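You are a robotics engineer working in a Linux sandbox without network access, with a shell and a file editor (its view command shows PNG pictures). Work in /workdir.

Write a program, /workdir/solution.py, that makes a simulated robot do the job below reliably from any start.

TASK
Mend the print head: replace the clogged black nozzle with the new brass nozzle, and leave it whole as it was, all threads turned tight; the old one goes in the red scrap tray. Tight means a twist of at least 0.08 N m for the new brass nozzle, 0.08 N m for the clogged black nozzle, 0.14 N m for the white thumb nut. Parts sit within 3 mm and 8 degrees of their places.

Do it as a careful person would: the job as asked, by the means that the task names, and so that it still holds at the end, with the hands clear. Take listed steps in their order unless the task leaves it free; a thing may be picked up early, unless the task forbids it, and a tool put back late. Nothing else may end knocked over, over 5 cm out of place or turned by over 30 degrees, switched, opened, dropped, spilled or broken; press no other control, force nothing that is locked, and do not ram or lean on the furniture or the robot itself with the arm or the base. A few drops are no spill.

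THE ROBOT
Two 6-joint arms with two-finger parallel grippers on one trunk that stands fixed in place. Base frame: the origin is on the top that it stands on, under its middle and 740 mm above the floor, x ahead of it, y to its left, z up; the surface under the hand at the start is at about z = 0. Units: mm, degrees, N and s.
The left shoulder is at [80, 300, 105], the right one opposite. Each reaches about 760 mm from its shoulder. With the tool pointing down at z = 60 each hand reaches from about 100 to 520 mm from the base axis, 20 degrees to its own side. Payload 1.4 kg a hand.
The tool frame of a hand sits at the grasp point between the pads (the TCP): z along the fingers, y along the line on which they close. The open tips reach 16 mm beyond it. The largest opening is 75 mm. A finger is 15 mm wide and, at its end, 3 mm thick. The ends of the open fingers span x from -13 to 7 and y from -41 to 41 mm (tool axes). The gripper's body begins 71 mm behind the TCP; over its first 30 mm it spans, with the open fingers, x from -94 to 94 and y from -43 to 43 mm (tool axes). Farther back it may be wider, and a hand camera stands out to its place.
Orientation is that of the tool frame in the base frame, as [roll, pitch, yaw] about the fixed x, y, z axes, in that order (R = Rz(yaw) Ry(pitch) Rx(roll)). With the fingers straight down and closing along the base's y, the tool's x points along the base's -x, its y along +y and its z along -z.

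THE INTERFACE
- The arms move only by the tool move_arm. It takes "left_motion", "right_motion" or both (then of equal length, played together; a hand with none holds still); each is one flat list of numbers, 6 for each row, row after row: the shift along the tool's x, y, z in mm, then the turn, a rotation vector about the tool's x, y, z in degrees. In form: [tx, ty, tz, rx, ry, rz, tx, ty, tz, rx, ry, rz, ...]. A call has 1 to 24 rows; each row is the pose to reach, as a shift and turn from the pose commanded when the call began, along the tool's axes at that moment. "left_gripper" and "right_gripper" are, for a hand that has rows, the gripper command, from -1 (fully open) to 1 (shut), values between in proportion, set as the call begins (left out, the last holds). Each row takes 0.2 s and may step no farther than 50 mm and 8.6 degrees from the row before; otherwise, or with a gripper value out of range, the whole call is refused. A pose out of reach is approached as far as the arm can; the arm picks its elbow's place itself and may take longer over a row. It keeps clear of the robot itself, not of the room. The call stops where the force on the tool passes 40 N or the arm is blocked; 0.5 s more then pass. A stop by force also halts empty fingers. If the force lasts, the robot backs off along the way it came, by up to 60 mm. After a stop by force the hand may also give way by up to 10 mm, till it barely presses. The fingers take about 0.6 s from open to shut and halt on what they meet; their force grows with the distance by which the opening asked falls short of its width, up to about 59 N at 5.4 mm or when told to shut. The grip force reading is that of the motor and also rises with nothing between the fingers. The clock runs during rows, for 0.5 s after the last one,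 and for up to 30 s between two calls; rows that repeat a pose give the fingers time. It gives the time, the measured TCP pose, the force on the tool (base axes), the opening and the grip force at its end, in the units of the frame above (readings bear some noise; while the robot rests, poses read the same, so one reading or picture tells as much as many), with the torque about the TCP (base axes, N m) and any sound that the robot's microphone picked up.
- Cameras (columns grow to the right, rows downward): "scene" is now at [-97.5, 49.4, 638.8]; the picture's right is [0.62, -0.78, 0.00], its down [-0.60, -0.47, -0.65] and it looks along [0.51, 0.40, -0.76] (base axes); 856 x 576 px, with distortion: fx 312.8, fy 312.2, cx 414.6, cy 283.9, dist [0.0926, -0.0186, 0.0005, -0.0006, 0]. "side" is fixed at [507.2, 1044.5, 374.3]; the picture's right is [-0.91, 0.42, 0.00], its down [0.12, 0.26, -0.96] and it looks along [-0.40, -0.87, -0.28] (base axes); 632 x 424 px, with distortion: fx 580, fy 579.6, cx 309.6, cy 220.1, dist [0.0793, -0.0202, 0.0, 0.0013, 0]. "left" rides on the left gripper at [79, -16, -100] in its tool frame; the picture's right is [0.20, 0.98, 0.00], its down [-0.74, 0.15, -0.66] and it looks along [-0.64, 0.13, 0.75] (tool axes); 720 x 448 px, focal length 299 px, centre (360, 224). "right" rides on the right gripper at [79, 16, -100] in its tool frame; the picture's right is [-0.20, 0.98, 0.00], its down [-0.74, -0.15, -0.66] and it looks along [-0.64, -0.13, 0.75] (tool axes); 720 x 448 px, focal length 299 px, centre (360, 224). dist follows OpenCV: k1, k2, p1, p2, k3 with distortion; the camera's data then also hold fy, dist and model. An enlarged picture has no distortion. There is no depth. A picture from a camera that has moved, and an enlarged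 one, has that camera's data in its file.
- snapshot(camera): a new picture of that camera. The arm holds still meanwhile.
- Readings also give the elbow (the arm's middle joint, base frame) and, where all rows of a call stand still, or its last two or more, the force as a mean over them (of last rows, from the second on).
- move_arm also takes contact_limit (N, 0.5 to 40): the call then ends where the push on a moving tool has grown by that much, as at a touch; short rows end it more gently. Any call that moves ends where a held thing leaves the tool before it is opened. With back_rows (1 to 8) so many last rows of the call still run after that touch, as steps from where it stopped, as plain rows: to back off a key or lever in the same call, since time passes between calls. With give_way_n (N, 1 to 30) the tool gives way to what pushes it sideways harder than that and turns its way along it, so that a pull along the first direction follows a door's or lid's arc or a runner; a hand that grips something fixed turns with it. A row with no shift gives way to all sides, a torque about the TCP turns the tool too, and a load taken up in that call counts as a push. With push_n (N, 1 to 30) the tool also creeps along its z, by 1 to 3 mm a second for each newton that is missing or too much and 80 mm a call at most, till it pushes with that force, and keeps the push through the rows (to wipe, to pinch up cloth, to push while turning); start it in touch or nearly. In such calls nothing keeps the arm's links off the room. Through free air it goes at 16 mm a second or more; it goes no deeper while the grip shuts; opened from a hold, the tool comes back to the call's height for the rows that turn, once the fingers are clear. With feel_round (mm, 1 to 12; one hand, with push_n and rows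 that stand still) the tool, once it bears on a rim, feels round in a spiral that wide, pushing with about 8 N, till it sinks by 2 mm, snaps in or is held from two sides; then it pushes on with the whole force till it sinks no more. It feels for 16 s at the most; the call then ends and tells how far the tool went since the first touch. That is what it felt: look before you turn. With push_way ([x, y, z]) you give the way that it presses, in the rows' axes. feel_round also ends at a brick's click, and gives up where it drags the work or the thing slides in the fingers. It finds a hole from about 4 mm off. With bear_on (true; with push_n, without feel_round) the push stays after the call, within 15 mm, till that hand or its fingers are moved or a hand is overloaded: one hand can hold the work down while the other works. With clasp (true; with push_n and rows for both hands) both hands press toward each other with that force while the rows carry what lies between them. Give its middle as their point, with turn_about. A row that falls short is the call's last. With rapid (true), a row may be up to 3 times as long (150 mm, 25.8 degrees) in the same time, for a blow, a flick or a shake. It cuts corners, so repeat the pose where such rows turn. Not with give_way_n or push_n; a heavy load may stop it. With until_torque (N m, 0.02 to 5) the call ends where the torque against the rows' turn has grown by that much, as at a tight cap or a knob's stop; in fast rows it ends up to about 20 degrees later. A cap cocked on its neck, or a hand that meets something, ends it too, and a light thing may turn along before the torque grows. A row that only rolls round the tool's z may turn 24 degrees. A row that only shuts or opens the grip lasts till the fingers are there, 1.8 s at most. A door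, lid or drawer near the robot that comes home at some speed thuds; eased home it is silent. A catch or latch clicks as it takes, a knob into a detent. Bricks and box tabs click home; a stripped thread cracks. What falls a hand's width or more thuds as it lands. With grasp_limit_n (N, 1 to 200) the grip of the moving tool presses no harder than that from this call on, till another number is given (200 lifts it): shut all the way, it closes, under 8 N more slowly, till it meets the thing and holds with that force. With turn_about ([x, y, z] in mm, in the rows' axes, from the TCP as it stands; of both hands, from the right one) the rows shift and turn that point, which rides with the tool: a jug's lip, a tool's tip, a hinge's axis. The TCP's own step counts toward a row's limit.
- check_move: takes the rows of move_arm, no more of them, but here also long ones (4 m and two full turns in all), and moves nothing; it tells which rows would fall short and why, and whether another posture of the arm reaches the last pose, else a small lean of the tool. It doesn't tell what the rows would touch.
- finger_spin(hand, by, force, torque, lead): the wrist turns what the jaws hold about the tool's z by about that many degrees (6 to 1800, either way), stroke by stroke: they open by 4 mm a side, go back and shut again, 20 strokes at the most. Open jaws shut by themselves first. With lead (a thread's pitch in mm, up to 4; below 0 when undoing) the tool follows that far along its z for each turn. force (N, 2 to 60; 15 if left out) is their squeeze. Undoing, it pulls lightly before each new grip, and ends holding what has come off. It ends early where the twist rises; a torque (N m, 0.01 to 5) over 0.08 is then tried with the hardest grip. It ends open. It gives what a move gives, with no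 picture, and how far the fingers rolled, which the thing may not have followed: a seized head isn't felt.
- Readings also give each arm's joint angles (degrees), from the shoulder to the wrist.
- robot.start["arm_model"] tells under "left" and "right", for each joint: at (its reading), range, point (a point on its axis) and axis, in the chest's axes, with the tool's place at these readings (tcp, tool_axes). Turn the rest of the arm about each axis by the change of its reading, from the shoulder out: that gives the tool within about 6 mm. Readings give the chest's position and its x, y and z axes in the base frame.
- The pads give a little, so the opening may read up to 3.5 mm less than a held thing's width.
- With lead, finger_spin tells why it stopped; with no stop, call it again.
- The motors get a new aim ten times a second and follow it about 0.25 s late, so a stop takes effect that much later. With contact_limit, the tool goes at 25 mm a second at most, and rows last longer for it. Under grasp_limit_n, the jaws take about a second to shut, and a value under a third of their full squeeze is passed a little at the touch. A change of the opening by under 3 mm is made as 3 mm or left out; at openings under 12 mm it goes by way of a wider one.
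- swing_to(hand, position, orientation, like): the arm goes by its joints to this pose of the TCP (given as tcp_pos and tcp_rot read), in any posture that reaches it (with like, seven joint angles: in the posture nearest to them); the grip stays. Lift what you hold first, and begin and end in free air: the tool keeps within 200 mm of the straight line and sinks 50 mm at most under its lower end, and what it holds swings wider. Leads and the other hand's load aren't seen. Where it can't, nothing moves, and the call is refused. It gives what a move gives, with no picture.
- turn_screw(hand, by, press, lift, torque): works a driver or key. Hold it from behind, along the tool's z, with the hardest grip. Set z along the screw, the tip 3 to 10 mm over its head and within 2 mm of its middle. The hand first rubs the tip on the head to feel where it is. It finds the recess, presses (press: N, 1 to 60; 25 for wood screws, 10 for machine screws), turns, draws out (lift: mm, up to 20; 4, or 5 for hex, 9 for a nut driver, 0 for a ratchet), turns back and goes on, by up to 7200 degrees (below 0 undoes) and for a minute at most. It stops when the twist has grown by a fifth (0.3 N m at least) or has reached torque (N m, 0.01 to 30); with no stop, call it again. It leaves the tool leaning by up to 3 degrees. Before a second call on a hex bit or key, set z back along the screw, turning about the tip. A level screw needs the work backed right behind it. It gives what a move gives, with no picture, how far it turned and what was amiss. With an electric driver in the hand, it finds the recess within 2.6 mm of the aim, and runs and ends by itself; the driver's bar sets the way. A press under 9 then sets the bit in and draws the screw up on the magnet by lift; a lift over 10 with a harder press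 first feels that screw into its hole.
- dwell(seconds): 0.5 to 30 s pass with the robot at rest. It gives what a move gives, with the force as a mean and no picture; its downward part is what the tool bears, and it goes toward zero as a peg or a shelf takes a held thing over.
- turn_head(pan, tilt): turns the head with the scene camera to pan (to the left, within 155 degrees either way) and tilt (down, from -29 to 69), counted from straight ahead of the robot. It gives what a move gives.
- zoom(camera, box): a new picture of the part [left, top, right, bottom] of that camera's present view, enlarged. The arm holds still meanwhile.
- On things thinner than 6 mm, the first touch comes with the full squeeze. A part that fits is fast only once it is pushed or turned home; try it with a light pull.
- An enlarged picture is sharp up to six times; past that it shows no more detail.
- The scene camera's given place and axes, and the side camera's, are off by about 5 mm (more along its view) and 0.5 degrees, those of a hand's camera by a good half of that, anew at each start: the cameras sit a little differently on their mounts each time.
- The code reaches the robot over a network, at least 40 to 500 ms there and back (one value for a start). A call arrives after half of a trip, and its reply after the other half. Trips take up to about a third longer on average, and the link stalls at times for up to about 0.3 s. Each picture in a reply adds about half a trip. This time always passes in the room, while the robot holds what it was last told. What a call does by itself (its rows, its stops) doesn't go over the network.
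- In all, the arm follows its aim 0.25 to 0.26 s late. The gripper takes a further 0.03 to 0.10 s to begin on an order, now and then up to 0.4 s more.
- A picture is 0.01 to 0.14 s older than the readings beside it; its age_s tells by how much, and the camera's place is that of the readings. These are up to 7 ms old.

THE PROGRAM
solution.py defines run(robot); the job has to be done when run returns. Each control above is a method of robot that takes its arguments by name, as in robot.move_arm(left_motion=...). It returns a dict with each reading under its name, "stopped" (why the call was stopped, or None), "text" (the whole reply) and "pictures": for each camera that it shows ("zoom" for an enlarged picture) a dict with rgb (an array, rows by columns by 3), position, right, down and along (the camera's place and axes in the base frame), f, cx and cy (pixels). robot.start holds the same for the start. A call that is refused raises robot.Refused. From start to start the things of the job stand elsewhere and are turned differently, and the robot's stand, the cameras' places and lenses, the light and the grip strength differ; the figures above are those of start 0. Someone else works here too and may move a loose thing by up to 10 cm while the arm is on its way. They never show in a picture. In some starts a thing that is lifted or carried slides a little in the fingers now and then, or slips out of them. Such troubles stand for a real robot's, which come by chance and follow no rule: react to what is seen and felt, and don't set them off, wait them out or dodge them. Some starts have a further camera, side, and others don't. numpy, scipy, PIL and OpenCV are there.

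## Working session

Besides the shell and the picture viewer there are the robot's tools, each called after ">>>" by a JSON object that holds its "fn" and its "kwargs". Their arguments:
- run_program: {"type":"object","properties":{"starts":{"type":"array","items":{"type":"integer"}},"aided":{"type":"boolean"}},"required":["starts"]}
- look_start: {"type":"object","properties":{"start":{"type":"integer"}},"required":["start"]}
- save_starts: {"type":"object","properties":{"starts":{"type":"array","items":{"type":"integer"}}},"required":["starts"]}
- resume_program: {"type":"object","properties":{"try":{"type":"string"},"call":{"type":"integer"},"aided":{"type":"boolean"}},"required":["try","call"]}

Start 0 reads:
clock: 0.0
left_tcp_pos: [399.1, 295.8, 129.4]
left_tcp_rot: [-179.4, 0.3, -179.6]
left_force: [-0.5, -0.1, 1.0]
left_torque: [0.03, -0.03, -0.01]
left_grip_width: 74.9
left_grasp_force: 0.1
left_joint angles: [0.3, 24.8, 0.0, 73.2, 81.6, 89.4, 0.8]
left_elbow: [190.9, 299.0, 345.2]
right_tcp_pos: [301.4, -241.8, 130.4]
right_tcp_rot: [179.6, 0.3, -179.4]
right_force: [-0.3, -0.3, -0.2]
right_torque: [-0.03, 0.02, 0.02]
right_grip_width: 74.9
right_grasp_force: 0.1
right_joint angles: [11.5, 3.8, 0.0, 99.5, 76.3, 89.7, 10.9]
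right_elbow: [97.1, -293.0, 368.1]
chest position: [-0.2, -0.0, 105.0]
chest axes: [[1.0, 0.0, 0.0], [0.0, 1.0, 0.0], [0.0, 0.0, 1.0]]
head pan, tilt: [38.3, 49.7]
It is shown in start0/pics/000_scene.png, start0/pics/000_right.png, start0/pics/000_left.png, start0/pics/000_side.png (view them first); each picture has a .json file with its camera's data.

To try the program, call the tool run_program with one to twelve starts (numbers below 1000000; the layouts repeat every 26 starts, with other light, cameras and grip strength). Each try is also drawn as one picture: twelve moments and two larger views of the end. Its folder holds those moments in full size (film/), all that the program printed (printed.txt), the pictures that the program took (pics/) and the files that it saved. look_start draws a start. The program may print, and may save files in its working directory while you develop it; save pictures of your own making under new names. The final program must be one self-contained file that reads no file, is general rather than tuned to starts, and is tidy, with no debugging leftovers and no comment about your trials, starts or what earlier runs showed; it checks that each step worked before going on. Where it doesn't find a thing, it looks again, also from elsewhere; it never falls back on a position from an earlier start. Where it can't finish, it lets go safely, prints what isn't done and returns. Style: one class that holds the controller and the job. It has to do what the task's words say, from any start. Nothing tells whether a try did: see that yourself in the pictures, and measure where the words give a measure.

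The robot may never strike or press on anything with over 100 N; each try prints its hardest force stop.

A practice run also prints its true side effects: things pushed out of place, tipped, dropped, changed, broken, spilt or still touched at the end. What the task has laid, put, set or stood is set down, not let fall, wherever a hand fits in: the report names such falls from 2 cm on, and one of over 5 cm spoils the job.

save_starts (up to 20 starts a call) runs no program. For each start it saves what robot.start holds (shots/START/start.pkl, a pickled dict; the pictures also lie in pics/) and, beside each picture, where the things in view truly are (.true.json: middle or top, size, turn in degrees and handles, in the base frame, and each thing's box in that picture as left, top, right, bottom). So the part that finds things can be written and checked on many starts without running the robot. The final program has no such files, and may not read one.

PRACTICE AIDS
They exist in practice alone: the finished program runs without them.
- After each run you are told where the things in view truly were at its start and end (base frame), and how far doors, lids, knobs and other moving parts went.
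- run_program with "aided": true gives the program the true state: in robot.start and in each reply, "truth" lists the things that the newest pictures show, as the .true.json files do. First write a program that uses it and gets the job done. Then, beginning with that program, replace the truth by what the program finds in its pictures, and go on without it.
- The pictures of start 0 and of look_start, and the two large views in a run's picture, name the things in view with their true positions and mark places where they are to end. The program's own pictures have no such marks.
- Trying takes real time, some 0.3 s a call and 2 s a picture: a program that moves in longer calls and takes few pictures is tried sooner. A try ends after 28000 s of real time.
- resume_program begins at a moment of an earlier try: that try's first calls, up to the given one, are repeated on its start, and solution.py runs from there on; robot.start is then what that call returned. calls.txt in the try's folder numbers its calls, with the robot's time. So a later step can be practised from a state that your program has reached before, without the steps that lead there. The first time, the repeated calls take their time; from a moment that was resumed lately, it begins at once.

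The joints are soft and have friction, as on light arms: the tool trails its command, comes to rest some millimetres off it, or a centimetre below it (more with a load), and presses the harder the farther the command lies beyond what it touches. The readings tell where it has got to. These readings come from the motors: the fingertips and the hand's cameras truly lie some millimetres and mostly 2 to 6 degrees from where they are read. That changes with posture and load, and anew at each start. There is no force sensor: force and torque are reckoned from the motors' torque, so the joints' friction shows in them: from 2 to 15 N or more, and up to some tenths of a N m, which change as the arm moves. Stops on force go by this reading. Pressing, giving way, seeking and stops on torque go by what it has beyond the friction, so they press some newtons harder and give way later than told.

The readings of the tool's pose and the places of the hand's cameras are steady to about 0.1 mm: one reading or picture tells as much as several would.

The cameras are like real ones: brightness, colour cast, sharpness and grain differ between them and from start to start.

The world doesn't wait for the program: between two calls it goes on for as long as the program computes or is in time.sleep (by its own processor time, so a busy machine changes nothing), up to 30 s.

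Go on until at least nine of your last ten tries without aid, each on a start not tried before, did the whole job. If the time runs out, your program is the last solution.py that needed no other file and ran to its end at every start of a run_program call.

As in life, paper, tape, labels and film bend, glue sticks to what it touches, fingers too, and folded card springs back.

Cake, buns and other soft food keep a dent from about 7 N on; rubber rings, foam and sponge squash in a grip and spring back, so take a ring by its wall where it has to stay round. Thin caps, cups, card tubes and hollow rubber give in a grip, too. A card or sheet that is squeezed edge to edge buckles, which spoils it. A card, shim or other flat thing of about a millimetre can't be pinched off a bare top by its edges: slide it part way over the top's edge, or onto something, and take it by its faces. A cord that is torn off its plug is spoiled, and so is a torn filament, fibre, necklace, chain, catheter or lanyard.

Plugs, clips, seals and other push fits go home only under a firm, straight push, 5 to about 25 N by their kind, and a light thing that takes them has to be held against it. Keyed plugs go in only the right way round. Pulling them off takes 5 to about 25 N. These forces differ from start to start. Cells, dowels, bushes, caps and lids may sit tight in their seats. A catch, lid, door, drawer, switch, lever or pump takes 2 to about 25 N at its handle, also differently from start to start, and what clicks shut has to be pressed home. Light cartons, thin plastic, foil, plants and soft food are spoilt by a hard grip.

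```bash
cd /workdir; ls -laR . | head -50; for f in start0/pics/*.json; do echo $f; cat $f; echo; done; nproc; free -g; python3 -c "import sys,numpy,scipy,cv2,PIL;print(sys.version,numpy.__version__,scipy.__version__,cv2.__version__,PIL.__version__)"
```

```text
.:
total 16
drwxr-xr-x  4 agent agent 4096 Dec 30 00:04 .
drwxr-xr-x 22 root  root  4096 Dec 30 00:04 ..
drwxr-xr-x  2 agent agent 4096 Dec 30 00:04 pics
drwxr-xr-x  3 agent agent 4096 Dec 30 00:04 start0

./pics:
total 8
drwxr-xr-x 2 agent agent 4096 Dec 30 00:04 .
drwxr-xr-x 4 agent agent 4096 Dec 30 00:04 ..

./start0:
total 12
drwxr-xr-x 3 agent agent 4096 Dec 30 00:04 .
drwxr-xr-x 4 agent agent 4096 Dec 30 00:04 ..
drwxr-xr-x 2 agent agent 4096 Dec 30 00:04 pics

./start0/pics:
total 1772
drwxr-xr-x 2 agent agent   4096 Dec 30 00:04 .
drwxr-xr-x 3 agent agent   4096 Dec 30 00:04 ..
-rw-r--r-- 1 agent agent    194 Jan  1  1970 000_left.json
-rw-r--r-- 1 agent agent 342412 Jan  1  1970 000_left.png
-rw-r--r-- 1 agent agent    197 Jan  1  1970 000_right.json
-rw-r--r-- 1 agent agent 402656 Jan  1  1970 000_right.png
-rw-r--r-- 1 agent agent    272 Jan  1  1970 000_scene.json
-rw-r--r-- 1 agent agent 711673 Jan  1  1970 000_scene.png
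-rw-r--r-- 1 agent agent    270 Jan  1  1970 000_side.json
-rw-r--r-- 1 agent agent 324479 Jan  1  1970 000_side.png
start0/pics/000_left.json
{"position": [319.9, 279.9, 230.4], "right": [-0.2103, 0.9776, -0.0119], "down": [0.7326, 0.1656, 0.6602], "along": [0.6473, 0.1301, -0.751], "f": 299.1, "cx": 360.0, "cy": 224.0, "age_s": 0.04}
start0/pics/000_right.json
{"position": [222.0, -227.1, 229.5], "right": [0.1924, 0.9813, 0.0078], "down": [0.7358, -0.1496, 0.6605], "along": [0.6493, -0.1214, -0.7507], "f": 299.1, "cx": 360.0, "cy": 224.0, "age_s": 0.046}
start0/pics/000_scene.json
{"position": [-97.5, 49.4, 638.8], "right": [0.6199, -0.7847, 0.0], "down": [-0.5984, -0.4727, -0.6469], "along": [0.5076, 0.401, -0.7626], "f": 312.8, "cx": 414.6, "cy": 283.9, "fy": 312.2, "dist": [0.0926, -0.0186, 0.0005, -0.0006, 0], "model": "radial", "age_s": 0.027}
start0/pics/000_side.json
{"position": [507.2, 1044.5, 374.3], "right": [-0.9079, 0.4192, 0.0], "down": [0.1184, 0.2564, -0.9593], "along": [-0.4021, -0.871, -0.2824], "f": 580.0, "cx": 309.6, "cy": 220.1, "fy": 579.6, "dist": [0.0793, -0.0202, 0.0, 0.0013, 0], "model": "radial", "age_s": 0.072}
2
               total        used        free      shared  buff/cache   available
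Mem:               3           0           3           0           0           3
Swap:              0           0           0
3.13.15 (main, Aug  5 2026, 12:25:43) [GCC 15.3.0] 2.3.5 1.16.1 4.12.0 12.3.0
```

View /workdir/start0/pics/000_scene.png

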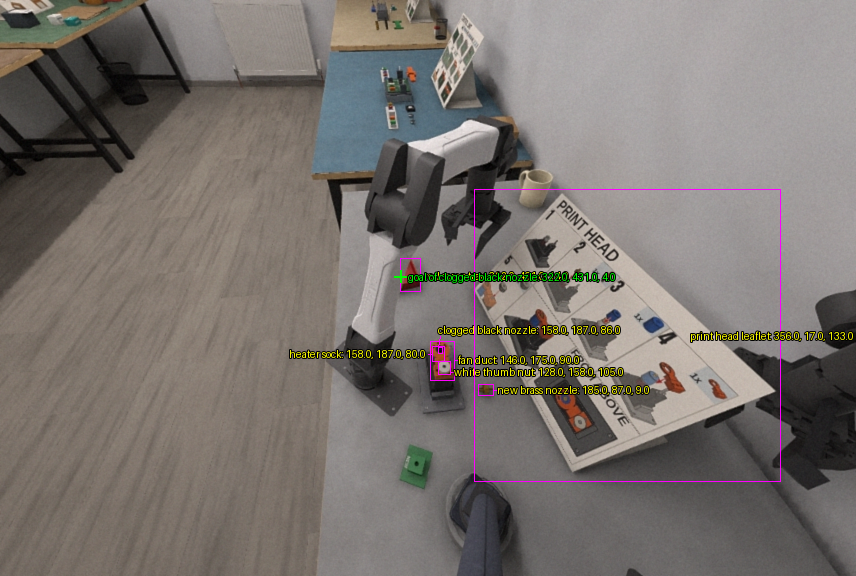

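View /workdir/start0/pics/000_right.png

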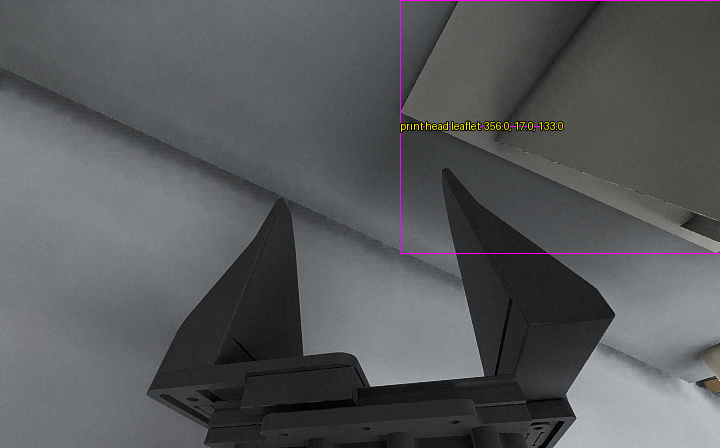

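View /workdir/start0/pics/000_left.png

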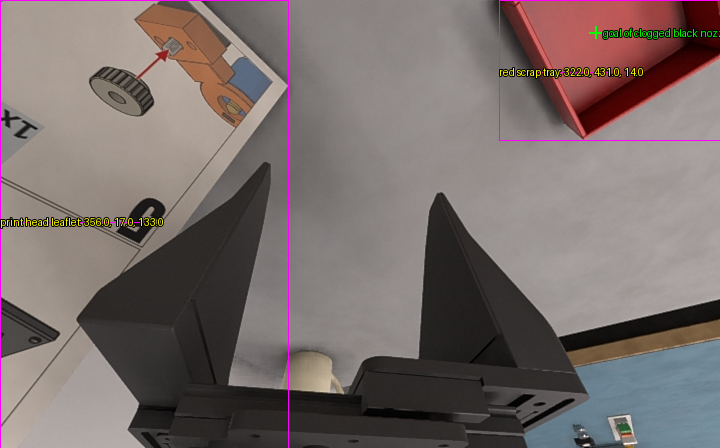

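View /workdir/start0/pics/000_side.png

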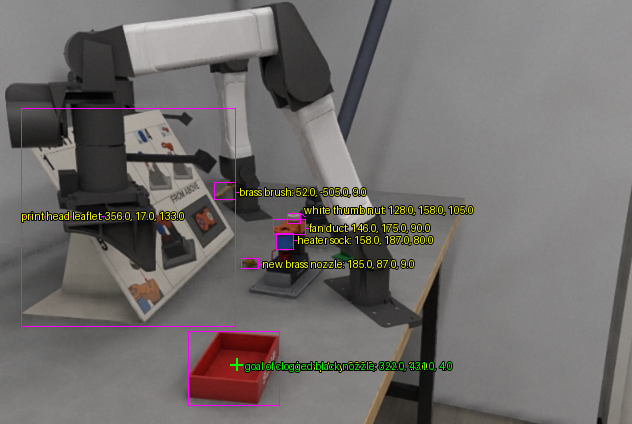

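>>> {"fn": "save_starts", "kwargs": {"starts": [0,1,2,3,4,5,6,7,8,9,10,11,12]}}

```text
shots/0: start.pkl, pics/000_scene.true.json, pics/000_right.true.json, pics/000_left.true.json, pics/000_side.true.json
shots/1: start.pkl, pics/000_scene.true.json, pics/000_right.true.json, pics/000_left.true.json, pics/000_side.true.json
shots/2: start.pkl, pics/000_scene.true.json, pics/000_right.true.json, pics/000_left.true.json, pics/000_side.true.json
shots/3: start.pkl, pics/000_scene.true.json, pics/000_right.true.json, pics/000_left.true.json, pics/000_side.true.json
shots/4: start.pkl, pics/000_scene.true.json, pics/000_right.true.json, pics/000_left.true.json, pics/000_side.true.json
shots/5: start.pkl, pics/000_scene.true.json, pics/000_right.true.json, pics/000_left.true.json, pics/000_side.true.json
shots/6: start.pkl, pics/000_scene.true.json, pics/000_right.true.json, pics/000_left.true.json, pics/000_side.true.json
shots/7: start.pkl, pics/000_scene.true.json, pics/000_right.true.json, pics/000_left.true.json, pics/000_side.true.json
shots/8: start.pkl, pics/000_scene.true.json, pics/000_right.true.json, pics/000_left.true.json, pics/000_side.true.json
shots/9: start.pkl, pics/000_scene.true.json, pics/000_right.true.json, pics/000_left.true.json, pics/000_side.true.json
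shots/10: start.pkl, pics/000_scene.true.json, pics/000_right.true.json, pics/000_left.true.json, pics/000_side.true.json
shots/11: start.pkl, pics/000_scene.true.json, pics/000_right.true.json, pics/000_left.true.json, pics/000_side.true.json
shots/12: start.pkl, pics/000_scene.true.json, pics/000_right.true.json, pics/000_left.true.json, pics/000_side.true.json
```

>>> {"fn": "save_starts", "kwargs": {"starts": [13,14,15,16,17,18,19,20,21,22,23,24,25]}}

```text
shots/13: start.pkl, pics/000_scene.true.json, pics/000_right.true.json, pics/000_left.true.json, pics/000_side.true.json
shots/14: start.pkl, pics/000_scene.true.json, pics/000_right.true.json, pics/000_left.true.json, pics/000_side.true.json
shots/15: start.pkl, pics/000_scene.true.json, pics/000_right.true.json, pics/000_left.true.json, pics/000_side.true.json
shots/16: start.pkl, pics/000_scene.true.json, pics/000_right.true.json, pics/000_left.true.json, pics/000_side.true.json
shots/17: start.pkl, pics/000_scene.true.json, pics/000_right.true.json, pics/000_left.true.json, pics/000_side.true.json
shots/18: start.pkl, pics/000_scene.true.json, pics/000_right.true.json, pics/000_left.true.json, pics/000_side.true.json
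shots/19: start.pkl, pics/000_scene.true.json, pics/000_right.true.json, pics/000_left.true.json, pics/000_side.true.json
shots/20: start.pkl, pics/000_scene.true.json, pics/000_right.true.json, pics/000_left.true.json, pics/000_side.true.json
shots/21: start.pkl, pics/000_scene.true.json, pics/000_right.true.json, pics/000_left.true.json, pics/000_side.true.json
shots/22: start.pkl, pics/000_scene.true.json, pics/000_right.true.json, pics/000_left.true.json, pics/000_side.true.json
shots/23: start.pkl, pics/000_scene.true.json, pics/000_right.true.json, pics/000_left.true.json, pics/000_side.true.json
shots/24: start.pkl, pics/000_scene.true.json, pics/000_right.true.json, pics/000_left.true.json, pics/000_side.true.json
shots/25: start.pkl, pics/000_scene.true.json, pics/000_right.true.json, pics/000_left.true.json, pics/000_side.true.json
```

```bash
cd /workdir; ls -R shots/0; cat shots/0/pics/000_scene.true.json; echo; python3 -c "
import pickle
d=pickle.load(open('shots/0/start.pkl','rb'))
for k,v in d.items():
    if k=='pictures':
        for c,p in v.items(): print(c,{a:(b if a!='rgb' else b.shape) for a,b in p.items()})
    else: print(k,':',v)
"
```

```text
shots/0:
pics
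start.pkl

shots/0/pics:
000_left.json
000_left.png
000_left.true.json
000_right.json
000_right.png
000_right.true.json
000_scene.json
000_scene.png
000_scene.true.json
000_side.json
000_side.png
000_side.true.json
{"time_s": 0.0, "things": [{"name": "fan duct", "centre": [146.0, 175.0, 90.0], "size": [72.0, 38.0, 16.0], "yaw": -135.0, "tilt": 0, "foot_top_z": [82.0, 98.0], "box": [430, 341, 454, 380]}, {"name": "new brass nozzle", "centre": [185.0, 87.0, 9.0], "size": [18.0, 18.0, 33.0], "yaw": 135.0, "tilt": 90, "foot_top_z": [0.0, 18.0], "box": [478, 384, 493, 395]}, {"name": "heater sock", "centre": [158.0, 187.0, 80.0], "size": [28.0, 28.0, 27.0], "yaw": -135.0, "tilt": 0, "foot_top_z": [66.0, 93.0], "box": [432, 346, 444, 361]}, {"name": "white thumb nut", "centre": [128.0, 158.0, 105.0], "size": [22.0, 22.0, 13.0], "yaw": -135.0, "tilt": 0, "foot_top_z": [98.0, 111.0], "box": [438, 361, 450, 374]}, {"name": "clogged black nozzle", "centre": [158.0, 187.0, 86.0], "size": [18.0, 18.0, 33.0], "yaw": -135.0, "tilt": 0, "foot_top_z": [69.0, 102.0], "box": [438, 347, 442, 353]}, {"name": "red scrap tray inside", "top": [322.0, 431.0, 4.0], "size": [100.0, 70.0], "yaw": -124.0}, {"name": "red scrap tray", "centre": [322.0, 431.0, 14.0], "size": [110.0, 80.0, 28.0], "yaw": -124.0, "tilt": 0, "foot_top_z": [0.0, 28.0], "box": [400, 258, 420, 291]}, {"name": "print head leaflet", "centre": [356.0, 17.0, 133.0], "size": [420.0, 193.0, 265.0], "yaw": -126.0, "tilt": 0, "foot_top_z": [0.0, 265.0], "box": [474, 189, 780, 481]}, {"name": "brass brush", "centre": [52.0, -505.0, 9.0], "size": [160.0, 14.0, 18.0], "yaw": -123.0, "tilt": 0, "foot_top_z": [0.0, 18.0]}]}
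stopped : None
text : clock: 0.0
left_tcp_pos: [399.1, 295.8, 129.4]
left_tcp_rot: [-179.4, 0.3, -179.6]
left_force: [-0.5, -0.1, 1.0]
left_torque: [0.03, -0.03, -0.01]
left_grip_width: 74.9
left_grasp_force: 0.1
left_joint angles: [0.3, 24.8, 0.0, 73.2, 81.6, 89.4, 0.8]
left_elbow: [190.9, 299.0, 345.2]
right_tcp_pos: [301.4, -241.8, 130.4]
right_tcp_rot: [179.6, 0.3, -179.4]
right_force: [-0.3, -0.3, -0.2]
right_torque: [-0.03, 0.02, 0.02]
right_grip_width: 74.9
right_grasp_force: 0.1
right_joint angles: [11.5, 3.8, 0.0, 99.5, 76.3, 89.7, 10.9]
right_elbow: [97.1, -293.0, 368.1]
chest position: [-0.2, -0.0, 105.0]
chest axes: [[1.0, 0.0, 0.0], [0.0, 1.0, 0.0], [0.0, 0.0, 1.0]]
head pan, tilt: [38.3, 49.7]
clock : 0.0
left_tcp_pos : [399.1, 295.8, 129.4]
left_tcp_rot : [-179.4, 0.3, -179.6]
left_force : [-0.5, -0.1, 1.0]
left_torque : [0.03, -0.03, -0.01]
left_grip_width : 74.9
left_grasp_force : 0.1
left_joint angles : [0.3, 24.8, 0.0, 73.2, 81.6, 89.4, 0.8]
left_elbow : [190.9, 299.0, 345.2]
right_tcp_pos : [301.4, -241.8, 130.4]
right_tcp_rot : [179.6, 0.3, -179.4]
right_force : [-0.3, -0.3, -0.2]
right_torque : [-0.03, 0.02, 0.02]
right_grip_width : 74.9
right_grasp_force : 0.1
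right_joint angles : [11.5, 3.8, 0.0, 99.5, 76.3, 89.7, 10.9]
right_elbow : [97.1, -293.0, 368.1]
chest position : [-0.2, -0.0, 105.0]
chest axes : [[1.0, 0.0, 0.0], [0.0, 1.0, 0.0], [0.0, 0.0, 1.0]]
head pan, tilt : [38.3, 49.7]
scene {'position': array([-97.5,  49.4, 638.8]), 'right': array([ 0.6199, -0.7847,  0.    ]), 'down': array([-0.5984, -0.4727, -0.6469]), 'along': array([ 0.5076,  0.401 , -0.7626]), 'f': 312.8, 'cx': 414.6, 'cy': 283.9, 'fy': 312.2, 'dist': array([ 0.0926, -0.0186,  0.0005, -0.0006,  0.    ]), 'model': 'radial', 'age_s': 0.027, 'rgb': (576, 856, 3)}
right {'position': array([ 222. , -227.1,  229.5]), 'right': array([0.1924, 0.9813, 0.0078]), 'down': array([ 0.7358, -0.1496,  0.6605]), 'along': array([ 0.6493, -0.1214, -0.7507]), 'f': 299.1, 'cx': 360.0, 'cy': 224.0, 'age_s': 0.046, 'rgb': (448, 720, 3)}
left {'position': array([319.9, 279.9, 230.4]), 'right': array([-0.2103,  0.9776, -0.0119]), 'down': array([0.7326, 0.1656, 0.6602]), 'along': array([ 0.6473,  0.1301, -0.751 ]), 'f': 299.1, 'cx': 360.0, 'cy': 224.0, 'age_s': 0.04, 'rgb': (448, 720, 3)}
side {'position': array([ 507.2, 1044.5,  374.3]), 'right': array([-0.9079,  0.4192,  0.    ]), 'down': array([ 0.1184,  0.2564, -0.9593]), 'along': array([-0.4021, -0.871 , -0.2824]), 'f': 580.0, 'cx': 309.6, 'cy': 220.1, 'fy': 579.6, 'dist': array([ 0.0793, -0.0202,  0.    ,  0.0013,  0.    ]), 'model': 'radial', 'age_s': 0.072, 'rgb': (424, 632, 3)}
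arm_model : {'left': {'at': [0.31, 24.8, 0.01, 73.22, 81.63, 89.42, 0.75], 'range': [[-148.0, 173.0], [-88.0, 118.0], [0.0, 0.0], [2.0, 175.0], [-88.0, 88.0], [2.0, 178.0], [-118.0, 118.0]], 'point': [[60.0, 300.0, -40.9], [80.0, 299.9, 0.0], [80.0, 299.9, 0.0], [190.7, 299.3, 239.7], [441.7, 297.9, 264.9], [481.7, 297.7, 191.1], [442.4, 297.6, 155.6]], 'axis': [[0.0, 0.0, -1.0], [0.0054, 1.0, 0.0], [0.0, 0.0, 0.0], [0.0054, 1.0, 0.0], [0.0054, 1.0, 0.0], [1.0, -0.0054, 0.006], [-0.006, 0.0101, 0.9999]], 'slides': [False, False, False, False, False, False, False], 'tcp': [399.1, 295.9, 24.4], 'tool_axes': [[-1.0, -0.0077, -0.0059], [-0.0077, 0.9999, -0.0102], [0.006, -0.0101, -0.9999]]}, 'right': {'at': [11.46, 3.79, 0.0, 99.47, 76.34, 89.67, 10.87], 'range': [[-148.0, 173.0], [-88.0, 118.0], [0.0, 0.0], [2.0, 175.0], [-88.0, 88.0], [2.0, 178.0], [-118.0, 118.0]], 'point': [[60.0, -300.0, -40.9], [79.6, -296.0, 0.0], [79.6, -296.0, 0.0], [96.7, -292.5, 263.5], [343.9, -242.4, 265.7], [383.1, -234.5, 191.9], [344.6, -242.1, 156.4]], 'axis': [[0.0, 0.0, 1.0], [-0.1986, 0.9801, 0.0], [0.0, 0.0, 0.0], [-0.1986, 0.9801, 0.0], [-0.1986, 0.9801, 0.0], [-0.9801, -0.1986, -0.0069], [0.0056, 0.0071, -1.0]], 'slides': [False, False, False, False, False, False, False], 'tcp': [301.3, -241.6, 25.1], 'tool_axes': [[-0.9999, -0.0102, -0.0057], [-0.0103, 0.9999, 0.007], [0.0056, 0.0071, -1.0]]}}
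```

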